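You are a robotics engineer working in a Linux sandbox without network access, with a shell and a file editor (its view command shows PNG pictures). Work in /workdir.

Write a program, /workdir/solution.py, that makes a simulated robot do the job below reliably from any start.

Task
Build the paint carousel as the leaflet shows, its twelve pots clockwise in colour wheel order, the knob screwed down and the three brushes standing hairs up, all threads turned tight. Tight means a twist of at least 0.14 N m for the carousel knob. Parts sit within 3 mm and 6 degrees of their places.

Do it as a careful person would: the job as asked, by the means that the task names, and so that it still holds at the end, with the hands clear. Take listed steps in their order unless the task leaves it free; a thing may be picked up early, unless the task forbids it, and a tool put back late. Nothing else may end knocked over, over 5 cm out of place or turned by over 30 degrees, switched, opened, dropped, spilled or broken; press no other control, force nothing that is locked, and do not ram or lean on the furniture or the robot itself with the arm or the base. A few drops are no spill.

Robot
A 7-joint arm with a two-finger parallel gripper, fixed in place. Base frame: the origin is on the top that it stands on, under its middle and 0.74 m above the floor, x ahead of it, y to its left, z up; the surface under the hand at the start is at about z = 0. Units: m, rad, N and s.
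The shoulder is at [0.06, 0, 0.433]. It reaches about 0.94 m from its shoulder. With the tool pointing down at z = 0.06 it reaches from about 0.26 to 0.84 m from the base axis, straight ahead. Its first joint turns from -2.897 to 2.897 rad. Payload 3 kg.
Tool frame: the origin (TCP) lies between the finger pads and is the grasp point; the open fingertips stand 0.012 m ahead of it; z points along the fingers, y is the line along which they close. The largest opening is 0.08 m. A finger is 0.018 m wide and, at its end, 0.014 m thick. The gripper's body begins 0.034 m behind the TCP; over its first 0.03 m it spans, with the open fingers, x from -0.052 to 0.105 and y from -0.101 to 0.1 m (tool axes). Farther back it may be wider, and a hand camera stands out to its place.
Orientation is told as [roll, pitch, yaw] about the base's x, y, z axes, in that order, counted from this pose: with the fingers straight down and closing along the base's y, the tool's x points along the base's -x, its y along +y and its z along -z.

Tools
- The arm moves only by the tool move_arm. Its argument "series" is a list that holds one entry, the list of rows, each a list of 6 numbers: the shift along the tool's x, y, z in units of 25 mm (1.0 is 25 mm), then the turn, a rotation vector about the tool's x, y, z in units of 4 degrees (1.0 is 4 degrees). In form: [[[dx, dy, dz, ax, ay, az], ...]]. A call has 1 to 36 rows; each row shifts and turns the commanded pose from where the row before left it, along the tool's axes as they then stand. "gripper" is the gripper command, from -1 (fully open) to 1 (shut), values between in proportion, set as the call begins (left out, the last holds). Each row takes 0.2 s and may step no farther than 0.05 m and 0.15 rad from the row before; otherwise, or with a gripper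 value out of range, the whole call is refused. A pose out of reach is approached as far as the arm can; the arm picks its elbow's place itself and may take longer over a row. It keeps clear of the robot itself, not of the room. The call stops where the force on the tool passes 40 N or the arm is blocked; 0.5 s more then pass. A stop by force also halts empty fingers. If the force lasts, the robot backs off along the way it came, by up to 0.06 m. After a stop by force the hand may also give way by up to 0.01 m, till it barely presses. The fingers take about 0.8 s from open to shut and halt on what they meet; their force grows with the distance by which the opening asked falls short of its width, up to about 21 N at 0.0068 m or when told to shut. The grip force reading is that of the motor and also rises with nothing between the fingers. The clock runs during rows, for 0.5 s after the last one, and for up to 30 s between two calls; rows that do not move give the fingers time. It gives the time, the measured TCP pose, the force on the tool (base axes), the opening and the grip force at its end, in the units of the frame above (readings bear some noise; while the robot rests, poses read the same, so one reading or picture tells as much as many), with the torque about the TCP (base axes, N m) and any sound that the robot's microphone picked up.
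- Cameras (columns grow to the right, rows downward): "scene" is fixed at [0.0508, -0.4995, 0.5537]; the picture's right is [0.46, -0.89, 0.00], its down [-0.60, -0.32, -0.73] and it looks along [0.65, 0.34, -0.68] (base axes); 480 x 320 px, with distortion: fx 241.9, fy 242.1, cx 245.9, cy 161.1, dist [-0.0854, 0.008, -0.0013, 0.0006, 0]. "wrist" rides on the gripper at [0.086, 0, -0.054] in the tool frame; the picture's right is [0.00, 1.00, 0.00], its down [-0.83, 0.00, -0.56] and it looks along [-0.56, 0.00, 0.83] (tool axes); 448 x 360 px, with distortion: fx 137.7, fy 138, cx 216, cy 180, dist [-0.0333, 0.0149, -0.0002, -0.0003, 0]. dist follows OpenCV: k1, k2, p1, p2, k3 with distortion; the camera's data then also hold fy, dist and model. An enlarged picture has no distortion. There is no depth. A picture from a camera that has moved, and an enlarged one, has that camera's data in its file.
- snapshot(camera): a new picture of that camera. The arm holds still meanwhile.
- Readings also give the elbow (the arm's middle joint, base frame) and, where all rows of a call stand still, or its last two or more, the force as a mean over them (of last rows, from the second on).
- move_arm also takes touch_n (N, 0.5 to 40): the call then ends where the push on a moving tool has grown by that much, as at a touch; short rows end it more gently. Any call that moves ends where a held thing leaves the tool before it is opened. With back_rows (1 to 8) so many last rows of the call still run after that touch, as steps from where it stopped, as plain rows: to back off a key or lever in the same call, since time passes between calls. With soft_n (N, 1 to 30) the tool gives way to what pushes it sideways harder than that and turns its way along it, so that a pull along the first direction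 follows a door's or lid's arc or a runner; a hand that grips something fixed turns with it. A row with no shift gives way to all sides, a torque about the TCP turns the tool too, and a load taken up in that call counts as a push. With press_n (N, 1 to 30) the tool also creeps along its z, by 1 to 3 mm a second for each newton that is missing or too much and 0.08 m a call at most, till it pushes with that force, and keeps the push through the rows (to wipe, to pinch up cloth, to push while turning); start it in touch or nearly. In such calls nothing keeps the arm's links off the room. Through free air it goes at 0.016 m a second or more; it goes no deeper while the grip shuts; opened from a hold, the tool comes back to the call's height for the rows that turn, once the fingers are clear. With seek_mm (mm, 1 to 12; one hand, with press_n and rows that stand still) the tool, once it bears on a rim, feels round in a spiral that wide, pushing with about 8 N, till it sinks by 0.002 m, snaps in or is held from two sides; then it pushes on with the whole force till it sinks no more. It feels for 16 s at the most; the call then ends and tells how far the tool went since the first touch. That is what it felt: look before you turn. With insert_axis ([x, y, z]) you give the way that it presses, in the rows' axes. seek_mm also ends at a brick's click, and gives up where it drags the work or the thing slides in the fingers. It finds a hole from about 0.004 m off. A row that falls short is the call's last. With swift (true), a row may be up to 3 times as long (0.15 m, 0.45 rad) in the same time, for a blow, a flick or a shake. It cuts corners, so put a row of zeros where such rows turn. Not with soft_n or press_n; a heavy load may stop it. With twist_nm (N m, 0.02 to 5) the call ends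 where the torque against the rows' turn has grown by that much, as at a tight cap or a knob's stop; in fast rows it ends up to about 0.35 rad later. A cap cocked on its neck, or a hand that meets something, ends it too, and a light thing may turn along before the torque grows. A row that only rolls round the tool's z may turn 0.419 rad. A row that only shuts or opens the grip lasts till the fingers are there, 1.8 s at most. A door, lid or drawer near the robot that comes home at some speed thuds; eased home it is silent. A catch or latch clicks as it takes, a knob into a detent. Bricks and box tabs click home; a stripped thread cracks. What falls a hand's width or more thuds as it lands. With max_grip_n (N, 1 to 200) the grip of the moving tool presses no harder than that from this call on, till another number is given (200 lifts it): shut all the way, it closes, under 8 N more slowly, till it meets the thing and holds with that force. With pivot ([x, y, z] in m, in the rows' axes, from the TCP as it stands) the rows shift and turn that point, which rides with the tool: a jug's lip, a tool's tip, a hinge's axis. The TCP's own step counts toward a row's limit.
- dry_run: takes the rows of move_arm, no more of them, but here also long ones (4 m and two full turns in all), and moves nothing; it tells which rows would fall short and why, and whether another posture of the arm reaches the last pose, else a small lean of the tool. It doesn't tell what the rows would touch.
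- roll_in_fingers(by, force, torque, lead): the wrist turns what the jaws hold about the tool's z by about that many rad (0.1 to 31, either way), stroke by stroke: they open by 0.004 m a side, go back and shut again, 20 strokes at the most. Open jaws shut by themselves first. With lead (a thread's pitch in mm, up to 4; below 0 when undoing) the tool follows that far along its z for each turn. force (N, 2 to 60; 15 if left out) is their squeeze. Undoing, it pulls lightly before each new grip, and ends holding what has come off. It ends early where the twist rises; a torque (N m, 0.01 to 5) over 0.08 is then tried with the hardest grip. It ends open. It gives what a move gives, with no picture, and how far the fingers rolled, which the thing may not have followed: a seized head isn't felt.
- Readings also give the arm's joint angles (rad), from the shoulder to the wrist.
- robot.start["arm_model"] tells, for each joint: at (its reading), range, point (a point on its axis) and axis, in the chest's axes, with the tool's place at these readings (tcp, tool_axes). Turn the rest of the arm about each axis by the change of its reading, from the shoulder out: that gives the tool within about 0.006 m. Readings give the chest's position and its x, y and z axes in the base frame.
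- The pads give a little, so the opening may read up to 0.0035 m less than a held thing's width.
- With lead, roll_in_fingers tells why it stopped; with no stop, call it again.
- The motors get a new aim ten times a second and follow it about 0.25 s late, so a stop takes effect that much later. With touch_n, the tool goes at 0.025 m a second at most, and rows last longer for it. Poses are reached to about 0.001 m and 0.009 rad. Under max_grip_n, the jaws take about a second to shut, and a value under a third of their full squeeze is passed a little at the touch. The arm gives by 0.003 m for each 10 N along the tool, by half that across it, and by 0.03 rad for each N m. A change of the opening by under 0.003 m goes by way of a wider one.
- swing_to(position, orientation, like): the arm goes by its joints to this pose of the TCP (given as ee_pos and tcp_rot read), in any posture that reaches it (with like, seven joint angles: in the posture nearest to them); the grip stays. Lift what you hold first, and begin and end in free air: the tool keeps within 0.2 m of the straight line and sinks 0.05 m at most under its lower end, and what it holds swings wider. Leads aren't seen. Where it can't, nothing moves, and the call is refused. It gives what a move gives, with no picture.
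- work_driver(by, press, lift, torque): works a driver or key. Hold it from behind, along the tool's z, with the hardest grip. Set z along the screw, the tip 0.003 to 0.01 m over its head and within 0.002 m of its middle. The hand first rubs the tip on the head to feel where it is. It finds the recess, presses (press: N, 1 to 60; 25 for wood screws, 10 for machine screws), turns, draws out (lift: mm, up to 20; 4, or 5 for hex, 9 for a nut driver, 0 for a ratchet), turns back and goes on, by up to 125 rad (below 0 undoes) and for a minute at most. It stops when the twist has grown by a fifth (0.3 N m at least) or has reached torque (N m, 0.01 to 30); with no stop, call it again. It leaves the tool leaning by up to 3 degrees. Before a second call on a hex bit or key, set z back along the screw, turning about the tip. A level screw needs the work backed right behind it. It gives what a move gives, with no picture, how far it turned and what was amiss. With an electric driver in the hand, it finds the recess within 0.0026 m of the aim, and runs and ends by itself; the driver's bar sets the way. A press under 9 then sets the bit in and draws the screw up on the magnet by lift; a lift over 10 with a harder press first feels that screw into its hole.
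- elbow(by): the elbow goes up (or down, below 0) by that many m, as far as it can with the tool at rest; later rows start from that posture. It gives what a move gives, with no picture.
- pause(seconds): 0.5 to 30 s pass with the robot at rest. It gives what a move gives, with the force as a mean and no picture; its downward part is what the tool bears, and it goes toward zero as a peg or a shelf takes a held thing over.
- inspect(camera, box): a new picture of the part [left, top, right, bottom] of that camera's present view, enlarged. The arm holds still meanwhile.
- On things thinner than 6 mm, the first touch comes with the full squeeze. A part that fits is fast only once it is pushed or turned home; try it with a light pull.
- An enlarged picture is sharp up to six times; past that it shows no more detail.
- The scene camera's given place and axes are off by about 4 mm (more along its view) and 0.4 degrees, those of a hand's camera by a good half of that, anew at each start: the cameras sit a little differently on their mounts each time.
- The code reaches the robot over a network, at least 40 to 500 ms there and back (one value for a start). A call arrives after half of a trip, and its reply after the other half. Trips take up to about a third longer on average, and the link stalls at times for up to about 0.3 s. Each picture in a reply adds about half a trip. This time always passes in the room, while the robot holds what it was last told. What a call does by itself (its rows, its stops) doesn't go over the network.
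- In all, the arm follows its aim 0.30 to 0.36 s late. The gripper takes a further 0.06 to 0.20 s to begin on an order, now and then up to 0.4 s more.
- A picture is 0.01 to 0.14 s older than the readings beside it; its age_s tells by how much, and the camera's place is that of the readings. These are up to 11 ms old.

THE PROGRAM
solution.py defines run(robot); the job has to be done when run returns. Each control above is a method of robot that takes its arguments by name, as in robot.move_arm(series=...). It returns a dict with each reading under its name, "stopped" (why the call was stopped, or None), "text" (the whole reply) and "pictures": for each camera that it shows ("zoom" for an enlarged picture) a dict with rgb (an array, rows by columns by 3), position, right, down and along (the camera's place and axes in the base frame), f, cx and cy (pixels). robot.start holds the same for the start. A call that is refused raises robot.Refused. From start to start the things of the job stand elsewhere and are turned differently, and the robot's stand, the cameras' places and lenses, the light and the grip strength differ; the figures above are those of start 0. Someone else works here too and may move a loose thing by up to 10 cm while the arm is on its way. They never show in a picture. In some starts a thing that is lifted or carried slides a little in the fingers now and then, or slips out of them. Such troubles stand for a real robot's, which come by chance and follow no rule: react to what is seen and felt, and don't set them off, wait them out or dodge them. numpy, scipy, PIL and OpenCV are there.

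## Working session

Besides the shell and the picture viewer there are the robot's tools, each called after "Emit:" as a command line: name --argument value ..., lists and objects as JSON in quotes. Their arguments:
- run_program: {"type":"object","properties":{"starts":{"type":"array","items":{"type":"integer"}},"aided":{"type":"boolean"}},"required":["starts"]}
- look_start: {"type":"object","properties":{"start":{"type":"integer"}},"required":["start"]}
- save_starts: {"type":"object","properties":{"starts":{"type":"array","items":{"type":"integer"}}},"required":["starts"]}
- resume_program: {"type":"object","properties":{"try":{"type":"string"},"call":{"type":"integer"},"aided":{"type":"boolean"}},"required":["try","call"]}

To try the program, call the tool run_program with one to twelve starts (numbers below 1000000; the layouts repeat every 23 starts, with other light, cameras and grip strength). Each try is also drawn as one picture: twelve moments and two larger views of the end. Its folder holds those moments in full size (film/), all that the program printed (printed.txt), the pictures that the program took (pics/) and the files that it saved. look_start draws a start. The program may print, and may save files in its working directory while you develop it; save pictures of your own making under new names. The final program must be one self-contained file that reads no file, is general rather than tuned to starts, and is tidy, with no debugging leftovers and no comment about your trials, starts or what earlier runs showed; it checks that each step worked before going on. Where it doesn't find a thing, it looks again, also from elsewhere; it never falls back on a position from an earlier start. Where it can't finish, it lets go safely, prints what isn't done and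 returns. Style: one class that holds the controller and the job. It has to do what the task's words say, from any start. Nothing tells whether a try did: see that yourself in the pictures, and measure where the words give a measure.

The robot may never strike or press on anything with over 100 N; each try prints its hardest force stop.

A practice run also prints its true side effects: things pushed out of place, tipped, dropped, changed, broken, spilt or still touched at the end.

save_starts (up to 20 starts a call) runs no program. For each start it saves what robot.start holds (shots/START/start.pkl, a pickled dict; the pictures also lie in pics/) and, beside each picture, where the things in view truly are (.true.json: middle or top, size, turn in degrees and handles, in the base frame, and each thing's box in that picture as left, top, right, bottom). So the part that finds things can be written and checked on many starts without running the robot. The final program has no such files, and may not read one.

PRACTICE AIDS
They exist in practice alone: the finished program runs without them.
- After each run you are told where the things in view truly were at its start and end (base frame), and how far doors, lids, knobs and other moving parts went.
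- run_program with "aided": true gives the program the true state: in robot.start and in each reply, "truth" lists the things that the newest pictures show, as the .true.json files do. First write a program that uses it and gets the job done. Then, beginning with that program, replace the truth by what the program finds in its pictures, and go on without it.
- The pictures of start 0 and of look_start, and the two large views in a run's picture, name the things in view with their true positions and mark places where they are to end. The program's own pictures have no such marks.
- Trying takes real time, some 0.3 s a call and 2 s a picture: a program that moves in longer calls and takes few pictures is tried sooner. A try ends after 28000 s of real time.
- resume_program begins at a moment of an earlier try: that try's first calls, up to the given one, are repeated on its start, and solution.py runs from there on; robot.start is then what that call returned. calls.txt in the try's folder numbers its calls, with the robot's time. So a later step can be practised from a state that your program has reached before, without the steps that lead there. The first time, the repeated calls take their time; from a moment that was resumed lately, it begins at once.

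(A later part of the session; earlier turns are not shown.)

Emit:
run_program --starts '[212,213,214,215,216,217,218,219,220,221,222,232]'

```text
start 212: the program ran to its end; ended at 1700 s after 806 calls; force stops 0; side effects: none; picture: runs/047_start212/film.png
truly, at the start (base frame, m): carousel foot middle [0.276, 0.271, 0.074], turned -3.0 degrees; bronze washer middle [0.247, 0.118, 0.014], turned 21.0 degrees; pot turntable middle [-0.039, 0.298, 0.024], turned -176.0 degrees; red paint pot middle [0.633, 0.329, 0.023], turned 64.0 degrees; coral paint pot middle [0.757, 0.424, 0.023], turned -17.0 degrees; orange paint pot middle [0.589, 0.185, 0.023], turned -67.0 degrees; amber paint pot middle [0.439, 0.421, 0.023], turned 34.0 degrees; yellow paint pot middle [0.403, 0.336, 0.023], turned -2.0 degrees; lime paint pot middle [0.706, 0.282, 0.023], turned -140.0 degrees; green paint pot middle [0.506, 0.232, 0.023], turned -65.0 degrees; teal paint pot middle [0.639, 0.594, 0.023], turned -58.0 degrees; blue paint pot middle [0.488, 0.588, 0.023], turned -57.0 degrees; indigo paint pot middle [0.395, 0.26, 0.023], turned -37.0 degrees; violet paint pot middle [0.56, 0.329, 0.023], turned -31.0 degrees; magenta paint pot middle [0.565, 0.261, 0.023], turned -103.0 degrees; spacer sleeve middle [0.268, 0.415, 0.01], turned 65.0 degrees
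truly, at the end (base frame, m): pot turntable middle [0.276, 0.271, 0.051], turned 129.0 degrees; red paint pot middle [0.311, 0.363, 0.054], turned 97.0 degrees; coral paint pot middle [0.354, 0.334, 0.054], turned 118.0 degrees; orange paint pot middle [0.376, 0.286, 0.054], turned -67.0 degrees; amber paint pot middle [0.37, 0.235, 0.054], turned 148.0 degrees; yellow paint pot middle [0.34, 0.192, 0.054], turned -17.0 degrees; lime paint pot middle [0.292, 0.173, 0.054], turned -144.0 degrees; green paint pot middle [0.241, 0.177, 0.054], turned 151.0 degrees; teal paint pot middle [0.199, 0.207, 0.054], turned 29.0 degrees; blue paint pot middle [0.178, 0.255, 0.054], turned 91.0 degrees; indigo paint pot middle [0.184, 0.307, 0.054], turned -9.0 degrees; violet paint pot middle [0.214, 0.348, 0.054], turned -14.0 degrees; magenta paint pot middle [0.261, 0.369, 0.054], turned -124.0 degrees; brush block middle [0.276, 0.271, 0.115], turned 122.0 degrees; stencil brush middle [0.297, 0.272, 0.176], turned 15.0 degrees; stencil brush middle [0.266, 0.288, 0.176], turned 87.0 degrees
Setback: the green is not where it was
The carousel is built; the knob took 0.21 N m.

start 213: the program ran to its end; ended at 1477 s after 837 calls; force stops 0; side effects: none; picture: runs/047_start213/film.png
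truly, at the start (base frame, m): carousel foot middle [0.521, 0.113, 0.074], turned -137.0 degrees; bronze washer middle [0.477, 0.247, 0.014], turned -113.0 degrees; pot turntable middle [0.758, 0.388, 0.024], turned 49.0 degrees; red paint pot middle [0.139, -0.187, 0.023], turned 69.0 degrees; coral paint pot middle [0.278, -0.117, 0.023], turned 23.0 degrees; orange paint pot middle [0.516, 0.359, 0.023], turned -39.0 degrees; amber paint pot middle [0.54, -0.244, 0.023], turned 53.0 degrees; yellow paint pot middle [0.39, -0.047, 0.023], turned 118.0 degrees; lime paint pot middle [0.28, 0.101, 0.023], turned -7.0 degrees; green paint pot middle [0.491, -0.206, 0.023], turned -75.0 degrees; teal paint pot middle [0.32, -0.328, 0.023], turned 170.0 degrees; blue paint pot middle [0.28, -0.022, 0.023], turned -82.0 degrees; indigo paint pot middle [0.461, -0.058, 0.023], turned 66.0 degrees; violet paint pot middle [0.375, 0.071, 0.023], turned -11.0 degrees; magenta paint pot middle [0.164, -0.042, 0.023], turned 69.0 degrees; spacer sleeve middle [0.675, 0.211, 0.01], turned -176.0 degrees
truly, at the end (base frame, m): pot turntable middle [0.521, 0.113, 0.051], turned 66.0 degrees; red paint pot middle [0.613, 0.072, 0.054], turned 100.0 degrees; coral paint pot middle [0.58, 0.032, 0.054], turned 163.0 degrees; orange paint pot middle [0.531, 0.013, 0.054], turned -13.0 degrees; amber paint pot middle [0.481, 0.023, 0.054], turned 114.0 degrees; yellow paint pot middle [0.44, 0.054, 0.054], turned -123.0 degrees; lime paint pot middle [0.422, 0.102, 0.054], turned 31.0 degrees; green paint pot middle [0.43, 0.153, 0.054], turned 100.0 degrees; teal paint pot middle [0.462, 0.194, 0.054], turned -74.0 degrees; blue paint pot middle [0.511, 0.213, 0.054], turned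 -98.0 degrees; indigo paint pot middle [0.561, 0.206, 0.054], turned 153.0 degrees; violet paint pot middle [0.603, 0.172, 0.054], turned 14.0 degrees; magenta paint pot middle [0.621, 0.123, 0.054], turned 133.0 degrees; brush block middle [0.521, 0.112, 0.115], turned 33.0 degrees; stencil brush middle [0.537, 0.122, 0.176], turned -66.0 degrees; stencil brush middle [0.523, 0.094, 0.176], turned -89.0 degrees
Setback: the blue slipped out of the fingers
Setback: the indigo slipped out of the fingers
Setback: the arm was held up
The carousel is built; the knob took 0.21 N m.

start 214: the program ran to its end; ended at 1420 s after 791 calls; force stops 0; side effects: none; picture: runs/047_start214/film.png
truly, at the start (base frame, m): carousel foot middle [0.543, 0.122, 0.074], turned -135.0 degrees; bronze washer middle [0.462, 0.354, 0.014], turned -150.0 degrees; pot turntable middle [0.753, 0.455, 0.024], turned 5.0 degrees; red paint pot middle [0.218, 0.026, 0.023], turned 144.0 degrees; coral paint pot middle [0.459, -0.172, 0.023], turned 126.0 degrees; orange paint pot middle [0.353, 0.208, 0.023], turned 149.0 degrees; amber paint pot middle [0.248, -0.261, 0.023], turned 41.0 degrees; yellow paint pot middle [0.454, 0.034, 0.023], turned 16.0 degrees; lime paint pot middle [0.29, 0.033, 0.023], turned 64.0 degrees; green paint pot middle [0.391, -0.015, 0.023], turned 50.0 degrees; teal paint pot middle [0.265, -0.042, 0.023], turned -147.0 degrees; blue paint pot middle [0.438, 0.188, 0.023], turned 108.0 degrees; indigo paint pot middle [0.219, -0.145, 0.023], turned 143.0 degrees; violet paint pot middle [0.595, 0.016, 0.023], turned -123.0 degrees; magenta paint pot middle [0.41, -0.327, 0.023], turned -103.0 degrees; spacer sleeve middle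 [0.565, 0.306, 0.01], turned -12.0 degrees
truly, at the end (base frame, m): pot turntable middle [0.616, 0.18, 0.051], turned -153.0 degrees; red paint pot middle [0.662, 0.092, 0.054], turned 102.0 degrees; coral paint pot middle [0.612, 0.08, 0.054], turned 16.0 degrees; orange paint pot middle [0.562, 0.096, 0.054], turned 101.0 degrees; amber paint pot middle [0.528, 0.134, 0.054], turned 36.0 degrees; yellow paint pot middle [0.517, 0.184, 0.054], turned 41.0 degrees; lime paint pot middle [0.531, 0.235, 0.054], turned -158.0 degrees; green paint pot middle [0.57, 0.268, 0.054], turned -31.0 degrees; teal paint pot middle [0.621, 0.279, 0.054], turned -150.0 degrees; blue paint pot middle [0.671, 0.264, 0.054], turned -25.0 degrees; indigo paint pot middle [0.705, 0.226, 0.054], turned -161.0 degrees; violet paint pot middle [0.716, 0.174, 0.054], turned -109.0 degrees; magenta paint pot middle [0.699, 0.127, 0.054], turned 96.0 degrees; brush block middle [0.616, 0.18, 0.115], turned -56.0 degrees; stencil brush middle [0.596, 0.177, 0.176], turned 71.0 degrees; stencil brush middle [0.626, 0.163, 0.176], turned -119.0 degrees
Setback: the amber slipped out of the fingers
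The carousel is built; the knob took 0.21 N m.

start 215: the program ran to its end; ended at 1329 s after 733 calls; force stops 0; side effects: none; picture: runs/047_start215/film.png
truly, at the start (base frame, m): carousel foot middle [0.362, 0.415, 0.074], turned 139.0 degrees; bronze washer middle [0.244, 0.588, 0.014], turned -66.0 degrees; pot turntable middle [0.214, 0.78, 0.024], turned -98.0 degrees; red paint pot middle [0.256, 0.146, 0.023], turned -176.0 degrees; coral paint pot middle [0.41, -0.011, 0.023], turned -57.0 degrees; orange paint pot middle [0.212, 0.261, 0.023], turned -157.0 degrees; amber paint pot middle [0.397, 0.078, 0.023], turned -46.0 degrees; yellow paint pot middle [0.185, 0.09, 0.023], turned 0.0 degrees; lime paint pot middle [0.362, 0.184, 0.023], turned 31.0 degrees; green paint pot middle [0.468, -0.085, 0.023], turned 149.0 degrees; teal paint pot middle [0.39, 0.265, 0.023], turned -30.0 degrees; blue paint pot middle [0.312, 0.034, 0.023], turned 152.0 degrees; indigo paint pot middle [0.451, 0.237, 0.023], turned -70.0 degrees; violet paint pot middle [0.154, 0.381, 0.023], turned 60.0 degrees; magenta paint pot middle [0.22, -0.055, 0.023], turned -104.0 degrees; spacer sleeve middle [0.212, 0.395, 0.01], turned -140.0 degrees
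truly, at the end (base frame, m): pot turntable middle [0.362, 0.414, 0.051], turned 115.0 degrees; red paint pot middle [0.462, 0.406, 0.054], turned -149.0 degrees; coral paint pot middle [0.444, 0.358, 0.054], turned 40.0 degrees; orange paint pot middle [0.406, 0.324, 0.054], turned -177.0 degrees; amber paint pot middle [0.354, 0.313, 0.054], turned -41.0 degrees; yellow paint pot middle [0.305, 0.333, 0.054], turned 144.0 degrees; lime paint pot middle [0.271, 0.372, 0.054], turned 62.0 degrees; green paint pot middle [0.261, 0.423, 0.054], turned -164.0 degrees; teal paint pot middle [0.279, 0.471, 0.054], turned -23.0 degrees; blue paint pot middle [0.319, 0.505, 0.054], turned -94.0 degrees; indigo paint pot middle [0.37, 0.513, 0.054], turned -13.0 degrees; violet paint pot middle [0.418, 0.496, 0.054], turned 24.0 degrees; magenta paint pot middle [0.452, 0.457, 0.054], turned -32.0 degrees; brush block middle [0.362, 0.415, 0.115], turned 135.0 degrees; stencil brush middle [0.358, 0.396, 0.176], turned -133.0 degrees; stencil brush middle [0.381, 0.42, 0.176], turned -49.0 degrees
Setback: the blue slipped out of the fingers
The carousel is built; the knob took 0.26 N m.

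start 216: the program ran to its end; ended at 1728 s after 927 calls; force stops 0; side effects: none; picture: runs/047_start216/film.png
truly, at the start (base frame, m): carousel foot middle [0.28, 0.348, 0.074], turned 0.0 degrees; bronze washer middle [0.172, 0.129, 0.014], turned -8.0 degrees; pot turntable middle [-0.045, 0.323, 0.024], turned -13.0 degrees; red paint pot middle [0.762, 0.295, 0.023], turned 45.0 degrees; coral paint pot middle [0.703, 0.508, 0.023], turned 84.0 degrees; orange paint pot middle [0.307, 0.461, 0.023], turned 28.0 degrees; amber paint pot middle [0.49, 0.265, 0.023], turned -121.0 degrees; yellow paint pot middle [0.395, 0.388, 0.023], turned 155.0 degrees; lime paint pot middle [0.801, 0.367, 0.023], turned 36.0 degrees; green paint pot middle [0.417, 0.315, 0.023], turned -91.0 degrees; teal paint pot middle [0.445, 0.115, 0.023], turned 142.0 degrees; blue paint pot middle [0.558, 0.605, 0.023], turned 105.0 degrees; indigo paint pot middle [0.488, 0.382, 0.023], turned -113.0 degrees; violet paint pot middle [0.595, 0.331, 0.023], turned -117.0 degrees; magenta paint pot middle [0.551, 0.39, 0.023], turned -81.0 degrees; spacer sleeve middle [0.208, 0.197, 0.01], turned 108.0 degrees
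truly, at the end (base frame, m): pot turntable middle [0.281, 0.349, 0.051], turned -60.0 degrees; red paint pot middle [0.281, 0.45, 0.054], turned 90.0 degrees; coral paint pot middle [0.331, 0.435, 0.054], turned -145.0 degrees; orange paint pot middle [0.367, 0.398, 0.054], turned 16.0 degrees; amber paint pot middle [0.381, 0.349, 0.054], turned -115.0 degrees; yellow paint pot middle [0.368, 0.298, 0.054], turned 123.0 degrees; lime paint pot middle [0.331, 0.262, 0.054], turned -154.0 degrees; green paint pot middle [0.281, 0.249, 0.054], turned -61.0 degrees; teal paint pot middle [0.231, 0.262, 0.054], turned -179.0 degrees; blue paint pot middle [0.193, 0.3, 0.054], turned 145.0 degrees; indigo paint pot middle [0.182, 0.349, 0.054], turned -159.0 degrees; violet paint pot middle [0.195, 0.399, 0.054], turned -21.0 degrees; magenta paint pot middle [0.231, 0.435, 0.054], turned 99.0 degrees; spacer sleeve middle [0.281, 0.348, 0.085], turned 52.0 degrees; brush block middle [0.28, 0.348, 0.115], turned -4.0 degrees; stencil brush middle [0.269, 0.332, 0.176], turned 174.0 degrees
Setback: the washer slipped out of the fingers
Setback: the blue slipped out of the fingers
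Setback: the arm was held up
Setback: the violet slipped out of the fingers
The carousel is built; the knob took 0.21 N m.

start 217: the program ran to its end; ended at 1306 s after 660 calls; force stops 0; side effects: none; picture: runs/047_start217/film.png
truly, at the start (base frame, m): carousel foot middle [0.383, 0.489, 0.074], turned -12.0 degrees; bronze washer middle [0.237, 0.478, 0.014], turned -71.0 degrees; pot turntable middle [0.3, 0.784, 0.024], turned 20.0 degrees; red paint pot middle [0.21, 0.104, 0.023], turned -41.0 degrees; coral paint pot middle [0.321, -0.018, 0.023], turned -153.0 degrees; orange paint pot middle [0.149, 0.442, 0.023], turned -104.0 degrees; amber paint pot middle [0.62, 0.105, 0.023], turned -163.0 degrees; yellow paint pot middle [0.534, -0.052, 0.023], turned 116.0 degrees; lime paint pot middle [0.341, 0.074, 0.023], turned 94.0 degrees; green paint pot middle [0.354, 0.283, 0.023], turned -97.0 degrees; teal paint pot middle [0.404, 0.014, 0.023], turned 177.0 degrees; blue paint pot middle [0.542, 0.123, 0.023], turned -114.0 degrees; indigo paint pot middle [0.446, -0.048, 0.023], turned -98.0 degrees; violet paint pot middle [0.108, 0.382, 0.023], turned -138.0 degrees; magenta paint pot middle [0.428, 0.246, 0.023], turned 82.0 degrees; spacer sleeve middle [0.066, 0.502, 0.01], turned -168.0 degrees
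truly, at the end (base frame, m): pot turntable middle [0.384, 0.489, 0.051], turned -98.0 degrees; red paint pot middle [0.477, 0.525, 0.054], turned 178.0 degrees; coral paint pot middle [0.484, 0.474, 0.054], turned 95.0 degrees; orange paint pot middle [0.463, 0.426, 0.054], turned -72.0 degrees; amber paint pot middle [0.422, 0.397, 0.054], turned -94.0 degrees; yellow paint pot middle [0.37, 0.39, 0.054], turned 178.0 degrees; lime paint pot middle [0.323, 0.409, 0.054], turned 153.0 degrees; green paint pot middle [0.292, 0.452, 0.054], turned 96.0 degrees; teal paint pot middle [0.286, 0.504, 0.054], turned -78.0 degrees; blue paint pot middle [0.306, 0.55, 0.054], turned -45.0 degrees; indigo paint pot middle [0.348, 0.581, 0.054], turned 14.0 degrees; violet paint pot middle [0.399, 0.588, 0.054], turned 52.0 degrees; magenta paint pot middle [0.446, 0.568, 0.054], turned 169.0 degrees; brush block middle [0.384, 0.488, 0.115], turned 95.0 degrees; stencil brush middle [0.368, 0.477, 0.176], turned 121.0 degrees; stencil brush middle [0.382, 0.507, 0.176], turned 106.0 degrees
The carousel is built; the knob took 0.21 N m.

start 218: the program ran to its end; ended at 1449 s after 801 calls; force stops 0; side effects: none; picture: runs/047_start218/film.png
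truly, at the start (base frame, m): carousel foot middle [0.306, 0.413, 0.074], turned -87.0 degrees; pot turntable middle [0.229, 0.774, 0.024], turned -150.0 degrees; red paint pot middle [0.648, 0.187, 0.023], turned 105.0 degrees; coral paint pot middle [0.578, 0.122, 0.023], turned -81.0 degrees; orange paint pot middle [0.248, 0.282, 0.023], turned -43.0 degrees; amber paint pot middle [0.422, 0.287, 0.023], turned 172.0 degrees; yellow paint pot middle [0.297, 0.01, 0.023], turned 123.0 degrees; lime paint pot middle [0.314, 0.201, 0.023], turned 43.0 degrees; green paint pot middle [0.173, 0.027, 0.023], turned -87.0 degrees; teal paint pot middle [0.35, 0.081, 0.023], turned -63.0 degrees; indigo paint pot middle [0.398, -0.043, 0.023], turned -16.0 degrees; violet paint pot middle [0.481, -0.075, 0.023], turned 61.0 degrees; magenta paint pot middle [0.238, -0.084, 0.023], turned -115.0 degrees; stencil brush middle [0.439, 0.153, 0.08], turned -78.0 degrees; stencil brush middle [0.448, 0.106, 0.08], turned -78.0 degrees; stencil brush middle [0.458, 0.059, 0.08], turned -78.0 degrees
truly, at the end (base frame, m): pot turntable middle [0.307, 0.413, 0.051], turned 69.0 degrees; red paint pot middle [0.401, 0.376, 0.054], turned 147.0 degrees; coral paint pot middle [0.37, 0.335, 0.054], turned -46.0 degrees; orange paint pot middle [0.322, 0.315, 0.054], turned -73.0 degrees; amber paint pot middle [0.271, 0.321, 0.054], turned -136.0 degrees; yellow paint pot middle [0.229, 0.351, 0.054], turned -36.0 degrees; lime paint pot middle [0.209, 0.398, 0.054], turned 74.0 degrees; green paint pot middle [0.214, 0.449, 0.054], turned 4.0 degrees; teal paint pot middle [0.245, 0.492, 0.054], turned -20.0 degrees; blue paint pot middle [0.292, 0.513, 0.054], turned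 25.0 degrees; indigo paint pot middle [0.344, 0.507, 0.054], turned 17.0 degrees; violet paint pot middle [0.386, 0.476, 0.054], turned 92.0 degrees; magenta paint pot middle [0.406, 0.428, 0.054], turned -54.0 degrees; brush block middle [0.306, 0.413, 0.115], turned 62.0 degrees; stencil brush middle [0.316, 0.43, 0.176], turned -25.0 degrees; stencil brush middle [0.316, 0.397, 0.176], turned -64.0 degrees
The carousel is built; the knob took 0.24 N m.

start 219: the program ran to its end; ended at 1530 s after 819 calls; force stops 0; side effects: none; picture: runs/047_start219/film.png
truly, at the start (base frame, m): carousel foot middle [0.512, 0.004, 0.074], turned 22.0 degrees; bronze washer middle [0.457, 0.195, 0.014], turned -115.0 degrees; pot turntable middle [0.626, 0.352, 0.024], turned -103.0 degrees; red paint pot middle [0.495, -0.385, 0.023], turned 119.0 degrees; coral paint pot middle [0.153, -0.366, 0.023], turned -116.0 degrees; orange paint pot middle [0.191, -0.065, 0.023], turned 58.0 degrees; amber paint pot middle [0.322, -0.072, 0.023], turned 96.0 degrees; yellow paint pot middle [0.268, -0.243, 0.023], turned -170.0 degrees; lime paint pot middle [0.435, -0.176, 0.023], turned -91.0 degrees; green paint pot middle [0.145, -0.252, 0.023], turned -57.0 degrees; teal paint pot middle [0.343, -0.507, 0.023], turned 111.0 degrees; blue paint pot middle [0.301, 0.051, 0.023], turned -166.0 degrees; indigo paint pot middle [0.308, -0.158, 0.023], turned -25.0 degrees; magenta paint pot middle [0.395, -0.382, 0.023], turned -56.0 degrees; spacer sleeve middle [0.364, -0.125, 0.01], turned 129.0 degrees; brush block middle [0.256, -0.103, 0.02], turned -133.0 degrees
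truly, at the end (base frame, m): pot turntable middle [0.512, 0.004, 0.051], turned -23.0 degrees; red paint pot middle [0.603, -0.036, 0.054], turned -151.0 degrees; coral paint pot middle [0.57, -0.077, 0.054], turned 28.0 degrees; orange paint pot middle [0.523, -0.096, 0.054], turned 28.0 degrees; amber paint pot middle [0.471, -0.088, 0.054], turned 108.0 degrees; yellow paint pot middle [0.431, -0.056, 0.054], turned -117.0 degrees; lime paint pot middle [0.412, -0.008, 0.054], turned -61.0 degrees; green paint pot middle [0.419, 0.045, 0.054], turned 132.0 degrees; teal paint pot middle [0.452, 0.084, 0.054], turned -132.0 degrees; blue paint pot middle [0.5, 0.103, 0.054], turned -105.0 degrees; indigo paint pot middle [0.552, 0.095, 0.054], turned 55.0 degrees; violet paint pot middle [0.592, 0.063, 0.054], turned -54.0 degrees; magenta paint pot middle [0.61, 0.015, 0.054], turned 24.0 degrees; brush block middle [0.512, 0.004, 0.115], turned -108.0 degrees; stencil brush middle [0.531, 0.007, 0.176], turned -37.0 degrees; stencil brush middle [0.506, -0.015, 0.176], turned -113.0 degrees
Setback: the views of the brush block disagree
Setback: the views of the brush block disagree
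The carousel is built; the knob took 0.22 N m.

start 220: the program ran to its end; ended at 1754 s after 925 calls; force stops 0; side effects: none; picture: runs/047_start220/film.png
truly, at the start (base frame, m): carousel foot middle [0.268, 0.306, 0.074], turned 1.0 degrees; bronze washer middle [0.17, 0.158, 0.014], turned -19.0 degrees; pot turntable middle [-0.02, 0.348, 0.024], turned 0.0 degrees; red paint pot middle [0.486, 0.327, 0.023], turned 114.0 degrees; coral paint pot middle [0.679, 0.211, 0.023], turned -122.0 degrees; orange paint pot middle [0.764, 0.211, 0.023], turned -18.0 degrees; amber paint pot middle [0.532, 0.259, 0.023], turned 45.0 degrees; yellow paint pot middle [0.444, 0.268, 0.023], turned 174.0 degrees; lime paint pot middle [0.264, 0.437, 0.023], turned 42.0 degrees; green paint pot middle [0.409, 0.333, 0.023], turned -171.0 degrees; teal paint pot middle [0.68, 0.548, 0.023], turned -142.0 degrees; blue paint pot middle [0.388, 0.445, 0.023], turned 169.0 degrees; indigo paint pot middle [0.726, 0.337, 0.023], turned 3.0 degrees; violet paint pot middle [0.539, 0.566, 0.023], turned 159.0 degrees; magenta paint pot middle [0.459, 0.408, 0.023], turned 11.0 degrees; spacer sleeve middle [0.154, 0.351, 0.01], turned 104.0 degrees
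truly, at the end (base frame, m): carousel foot middle [0.268, 0.306, 0.074], turned 1.0 degrees; pot turntable middle [0.268, 0.306, 0.051], turned -44.0 degrees; red paint pot middle [0.291, 0.404, 0.054], turned 132.0 degrees; coral paint pot middle [0.338, 0.379, 0.053], turned -131.0 degrees; orange paint pot middle [0.365, 0.335, 0.053], turned -33.0 degrees; amber paint pot middle [0.366, 0.281, 0.053], turned 24.0 degrees; yellow paint pot middle [0.34, 0.238, 0.054], turned -126.0 degrees; lime paint pot middle [-0.174, 0.479, 0.017], turned -21.0 degrees; green paint pot middle [0.609, 0.081, 0.023], turned 153.0 degrees; teal paint pot middle [0.68, 0.548, 0.023], turned -142.0 degrees; blue paint pot middle [0.388, 0.445, 0.023], turned 169.0 degrees; indigo paint pot middle [0.726, 0.337, 0.023], turned 3.0 degrees; violet paint pot middle [0.539, 0.566, 0.023], turned 159.0 degrees; magenta paint pot middle [0.459, 0.408, 0.023], turned 11.0 degrees; spacer sleeve middle [-0.052, 0.579, 0.01], turned 135.0 degrees; brush block middle [0.368, 0.001, 0.02], turned 139.0 degrees
Setback: the orange slipped out of the fingers
Setback: the lime slipped out of the fingers
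Setback: the arm was held up
Setback: the lime is nowhere to be seen
Setback: the lime is nowhere to be seen
Setback: the lime is nowhere to be seen
Setback: the lime slipped out of the fingers
Setback: there is no clear way for the arm
Setback: there is no clear way for the arm
Setback: there is no clear way for the arm
Setback: there is no clear way for the arm
Setback: there is no clear way for the arm
Setback: there is no clear way for the arm
Not done: lime, green, teal, blue, indigo, violet, magenta, sleeve, block, knob, brush 1, brush 2, brush 3.

start 221: the program ran to its end; ended at 1793 s after 896 calls; force stops 0; side effects: none; picture: runs/047_start221/film.png
truly, at the start (base frame, m): carousel foot middle [0.543, 0.051, 0.074], turned -135.0 degrees; bronze washer middle [0.487, 0.239, 0.014], turned -125.0 degrees; pot turntable middle [0.782, 0.327, 0.024], turned -136.0 degrees; red paint pot middle [0.542, -0.332, 0.023], turned -27.0 degrees; coral paint pot middle [0.235, -0.371, 0.023], turned -90.0 degrees; orange paint pot middle [0.39, 0.248, 0.023], turned -112.0 degrees; amber paint pot middle [0.306, 0.148, 0.023], turned 114.0 degrees; yellow paint pot middle [0.245, -0.173, 0.023], turned 151.0 degrees; lime paint pot middle [0.315, -0.116, 0.023], turned -135.0 degrees; green paint pot middle [0.131, -0.311, 0.023], turned -14.0 degrees; teal paint pot middle [0.345, -0.191, 0.023], turned -73.0 degrees; blue paint pot middle [0.422, -0.014, 0.023], turned 94.0 degrees; indigo paint pot middle [0.418, -0.165, 0.023], turned -3.0 degrees; violet paint pot middle [0.209, -0.293, 0.023], turned 95.0 degrees; magenta paint pot middle [0.454, -0.093, 0.023], turned 100.0 degrees; spacer sleeve middle [0.653, 0.089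, 0.01], turned -57.0 degrees
truly, at the end (base frame, m): pot turntable middle [0.543, 0.052, 0.051], turned -117.0 degrees; red paint pot middle [0.632, 0.008, 0.054], turned 49.0 degrees; coral paint pot middle [0.597, -0.032, 0.054], turned 52.0 degrees; orange paint pot middle [0.549, -0.047, 0.054], turned -144.0 degrees; amber paint pot middle [0.499, -0.037, 0.054], turned 132.0 degrees; yellow paint pot middle [0.46, -0.003, 0.054], turned -133.0 degrees; lime paint pot middle [0.444, 0.045, 0.054], turned 33.0 degrees; green paint pot middle [0.454, 0.097, 0.054], turned 115.0 degrees; teal paint pot middle [0.488, 0.136, 0.054], turned 6.0 degrees; blue paint pot middle [0.537, 0.153, 0.054], turned 132.0 degrees; indigo paint pot middle [0.587, 0.142, 0.054], turned 47.0 degrees; violet paint pot middle [0.626, 0.108, 0.054], turned -176.0 degrees; magenta paint pot middle [0.642, 0.056, 0.054], turned 130.0 degrees; brush block middle [0.543, 0.052, 0.115], turned -117.0 degrees; stencil brush middle [0.535, 0.035, 0.176], turned -150.0 degrees; stencil brush middle [0.563, 0.054, 0.176], turned -64.0 degrees
Setback: the views of the brush block disagree
Setback: the orange slipped out of the fingers
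Setback: the arm was held up
Setback: the amber slipped out of the fingers
Setback: the teal slipped out of the fingers
Setback: the arm was held up
The carousel is built; the knob took 0.26 N m.

start 222: the program ran to its end; ended at 1452 s after 839 calls; force stops 0; side effects: none; picture: runs/047_start222/film.png
truly, at the start (base frame, m): carousel foot middle [0.35, 0.389, 0.074], turned 13.0 degrees; pot turntable middle [0.246, 0.754, 0.024], turned -52.0 degrees; red paint pot middle [0.336, 0.123, 0.023], turned -6.0 degrees; coral paint pot middle [0.546, 0.074, 0.023], turned 176.0 degrees; orange paint pot middle [0.186, -0.08, 0.023], turned 148.0 degrees; amber paint pot middle [0.282, 0.052, 0.023], turned 172.0 degrees; yellow paint pot middle [0.62, 0.056, 0.023], turned 45.0 degrees; lime paint pot middle [0.335, -0.026, 0.023], turned 124.0 degrees; green paint pot middle [0.279, 0.153, 0.023], turned 31.0 degrees; indigo paint pot middle [0.267, -0.078, 0.023], turned 20.0 degrees; violet paint pot middle [0.253, 0.244, 0.023], turned 6.0 degrees; magenta paint pot middle [0.455, 0.234, 0.023], turned -85.0 degrees; spacer sleeve middle [0.355, 0.246, 0.01], turned 167.0 degrees; stencil brush middle [0.473, 0.108, 0.08], turned -90.0 degrees; stencil brush middle [0.473, 0.06, 0.08], turned -90.0 degrees; stencil brush middle [0.473, 0.012, 0.08], turned -90.0 degrees
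truly, at the end (base frame, m): carousel foot middle [0.35, 0.389, 0.074], turned 13.0 degrees; pot turntable middle [0.35, 0.389, 0.051], turned 173.0 degrees; red paint pot middle [0.449, 0.379, 0.054], turned 17.0 degrees; coral paint pot middle [0.43, 0.33, 0.054], turned 71.0 degrees; orange paint pot middle [0.39, 0.299, 0.054], turned 168.0 degrees; amber paint pot middle [0.34, 0.291, 0.054], turned -117.0 degrees; yellow paint pot middle [0.292, 0.31, 0.054], turned 67.0 degrees; lime paint pot middle [0.258, 0.35, 0.054], turned -67.0 degrees; green paint pot middle [0.252, 0.402, 0.054], turned 65.0 degrees; teal paint pot middle [0.271, 0.45, 0.054], turned 96.0 degrees; blue paint pot middle [0.311, 0.482, 0.054], turned -124.0 degrees; indigo paint pot middle [0.362, 0.49, 0.054], turned 100.0 degrees; violet paint pot middle [0.411, 0.47, 0.054], turned -41.0 degrees; magenta paint pot middle [0.442, 0.43, 0.054], turned 73.0 degrees; spacer sleeve middle [0.35, 0.389, 0.085], turned 174.0 degrees; brush block middle [0.351, 0.389, 0.115], turned 128.0 degrees
Setback: the knob slipped out of the fingers
Setback: the jaws missed the knob
Setback: the hand cannot get at the knob
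Setback: the hand cannot get at the knob
Setback: the hand cannot get at the knob
Setback: the hand cannot get at the knob
Not done: knob, brush 1, brush 2, brush 3.

start 232: the program ran to its end; ended at 1350 s after 783 calls; force stops 0; side effects: none; picture: runs/047_start232/film.png
truly, at the start (base frame, m): carousel foot middle [0.4, 0.297, 0.074], turned -107.0 degrees; pot turntable middle [-0.092, 0.32, 0.024], turned 11.0 degrees; red paint pot middle [0.544, 0.561, 0.023], turned 26.0 degrees; coral paint pot middle [0.71, 0.367, 0.023], turned -25.0 degrees; orange paint pot middle [0.619, 0.375, 0.023], turned 82.0 degrees; amber paint pot middle [0.422, 0.442, 0.023], turned 84.0 degrees; yellow paint pot middle [0.385, 0.075, 0.023], turned -65.0 degrees; lime paint pot middle [0.492, 0.165, 0.023], turned 34.0 degrees; green paint pot middle [0.798, 0.355, 0.023], turned -35.0 degrees; teal paint pot middle [0.618, 0.095, 0.023], turned 9.0 degrees; blue paint pot middle [0.358, 0.141, 0.023], turned -145.0 degrees; indigo paint pot middle [0.62, 0.608, 0.023], turned 78.0 degrees; violet paint pot middle [0.783, 0.263, 0.023], turned 57.0 degrees; magenta paint pot middle [0.557, 0.295, 0.023], turned -69.0 degrees; spacer sleeve middle [0.253, 0.403, 0.01], turned 39.0 degrees; stencil brush middle [0.571, 0.465, 0.08], turned -8.0 degrees
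truly, at the end (base frame, m): pot turntable middle [0.4, 0.297, 0.051], turned -47.0 degrees; red paint pot middle [0.427, 0.393, 0.054], turned 70.0 degrees; coral paint pot middle [0.472, 0.367, 0.054], turned -9.0 degrees; orange paint pot middle [0.497, 0.322, 0.054], turned 112.0 degrees; amber paint pot middle [0.496, 0.269, 0.054], turned 51.0 degrees; yellow paint pot middle [0.468, 0.225, 0.054], turned -58.0 degrees; lime paint pot middle [0.423, 0.201, 0.054], turned 120.0 degrees; green paint pot middle [0.372, 0.203, 0.054], turned 157.0 degrees; teal paint pot middle [0.328, 0.229, 0.054], turned -5.0 degrees; blue paint pot middle [0.302, 0.274, 0.054], turned 57.0 degrees; indigo paint pot middle [0.304, 0.327, 0.054], turned -43.0 degrees; violet paint pot middle [0.33, 0.37, 0.054], turned 89.0 degrees; magenta paint pot middle [0.376, 0.396, 0.054], turned -40.0 degrees; brush block middle [0.4, 0.297, 0.115], turned 102.0 degrees; stencil brush middle [0.397, 0.316, 0.176], turned 71.0 degrees; stencil brush middle [0.387, 0.284, 0.176], turned -169.0 degrees
Setback: the magenta slipped out of the fingers
The carousel is built; the knob took 0.22 N m.
```

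```bash
cd /workdir; grep -a -n "^ *! \|Setback" runs/047_start220/log.txt | head -60; wc -l runs/047_start220/log.txt
```

```text
1056:        ! travel RuntimeError('the orange slipped out of the fingers')
1057:      ! bring RuntimeError('the orange slipped out of the fingers')
1058:    ! mount RuntimeError('the orange slipped out of the fingers')
1059:  ! step RuntimeError('the orange slipped out of the fingers')
1375:      ! take RuntimeError('the lime slipped out of the fingers')
1376:    ! mount RuntimeError('the lime slipped out of the fingers')
1377:  ! step RuntimeError('the lime slipped out of the fingers')
1380:  ! recover RuntimeError('the arm was held up')
1438:        ! look_down RuntimeError('the camera cannot get a view from above')
1439:      ! examine RuntimeError('the camera cannot get a view from above')
1473:        ! look_down RuntimeError('the camera cannot get a view from above')
1474:      ! examine RuntimeError('the camera cannot get a view from above')
1541:        ! look_down RuntimeError('the camera cannot get a view from above')
1542:      ! examine RuntimeError('the camera cannot get a view from above')
1610:        ! look_down RuntimeError('the camera cannot get a view from above')
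1611:      ! examine RuntimeError('the camera cannot get a view from above')
1612:    ! find RuntimeError('the lime is nowhere to be seen')
1613:  ! step RuntimeError('the lime is nowhere to be seen')
1782:        ! look_down RuntimeError('the camera cannot get a view from above')
1783:      ! examine RuntimeError('the camera cannot get a view from above')
1817:        ! look_down RuntimeError('the camera cannot get a view from above')
1818:      ! examine RuntimeError('the camera cannot get a view from above')
1885:        ! look_down RuntimeError('the camera cannot get a view from above')
1886:      ! examine RuntimeError('the camera cannot get a view from above')
1952:        ! look_down RuntimeError('the camera cannot get a view from above')
1953:      ! examine RuntimeError('the camera cannot get a view from above')
1954:    ! find RuntimeError('the lime is nowhere to be seen')
1955:  ! step RuntimeError('the lime is nowhere to be seen')
2081:        ! look_down RuntimeError('the camera cannot get a view from above')
2082:      ! examine RuntimeError('the camera cannot get a view from above')
2116:        ! look_down RuntimeError('the camera cannot get a view from above')
2117:      ! examine RuntimeError('the camera cannot get a view from above')
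2187:        ! look_down RuntimeError('the camera cannot get a view from above')
2188:      ! examine RuntimeError('the camera cannot get a view from above')
2258:        ! look_down RuntimeError('the camera cannot get a view from above')
2259:      ! examine RuntimeError('the camera cannot get a view from above')
2260:    ! find RuntimeError('the lime is nowhere to be seen')
2261:  ! step RuntimeError('the lime is nowhere to be seen')
2333:            ! travel RuntimeError('the lime slipped out of the fingers')
2334:          ! bring RuntimeError('the lime slipped out of the fingers')
2335:        ! put_down RuntimeError('the lime slipped out of the fingers')
2336:      ! move_aside RuntimeError('the lime slipped out of the fingers')
2337:    ! mount RuntimeError('the lime slipped out of the fingers')
2338:  ! step RuntimeError('the lime slipped out of the fingers')
2449:            ! travel RuntimeError('there is no clear way for the arm')
2450:          ! bring RuntimeError('there is no clear way for the arm')
2451:        ! put_down RuntimeError('there is no clear way for the arm')
2452:      ! move_aside RuntimeError('there is no clear way for the arm')
2453:    ! mount RuntimeError('there is no clear way for the arm')
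2454:  ! step RuntimeError('there is no clear way for the arm')
2459:        ! travel RuntimeError('there is no clear way for the arm')
2460:      ! bring RuntimeError('there is no clear way for the arm')
2461:    ! put_down RuntimeError('there is no clear way for the arm')
2462:  ! recover RuntimeError('there is no clear way for the arm')
2467:        ! travel RuntimeError('there is no clear way for the arm')
2468:      ! bring RuntimeError('there is no clear way for the arm')
2469:    ! put_down RuntimeError('there is no clear way for the arm')
2470:  ! recover RuntimeError('there is no clear way for the arm')
2584:            ! travel RuntimeError('there is no clear way for the arm')
2585:          ! bring RuntimeError('there is no clear way for the arm')
2677 runs/047_start220/log.txt
```

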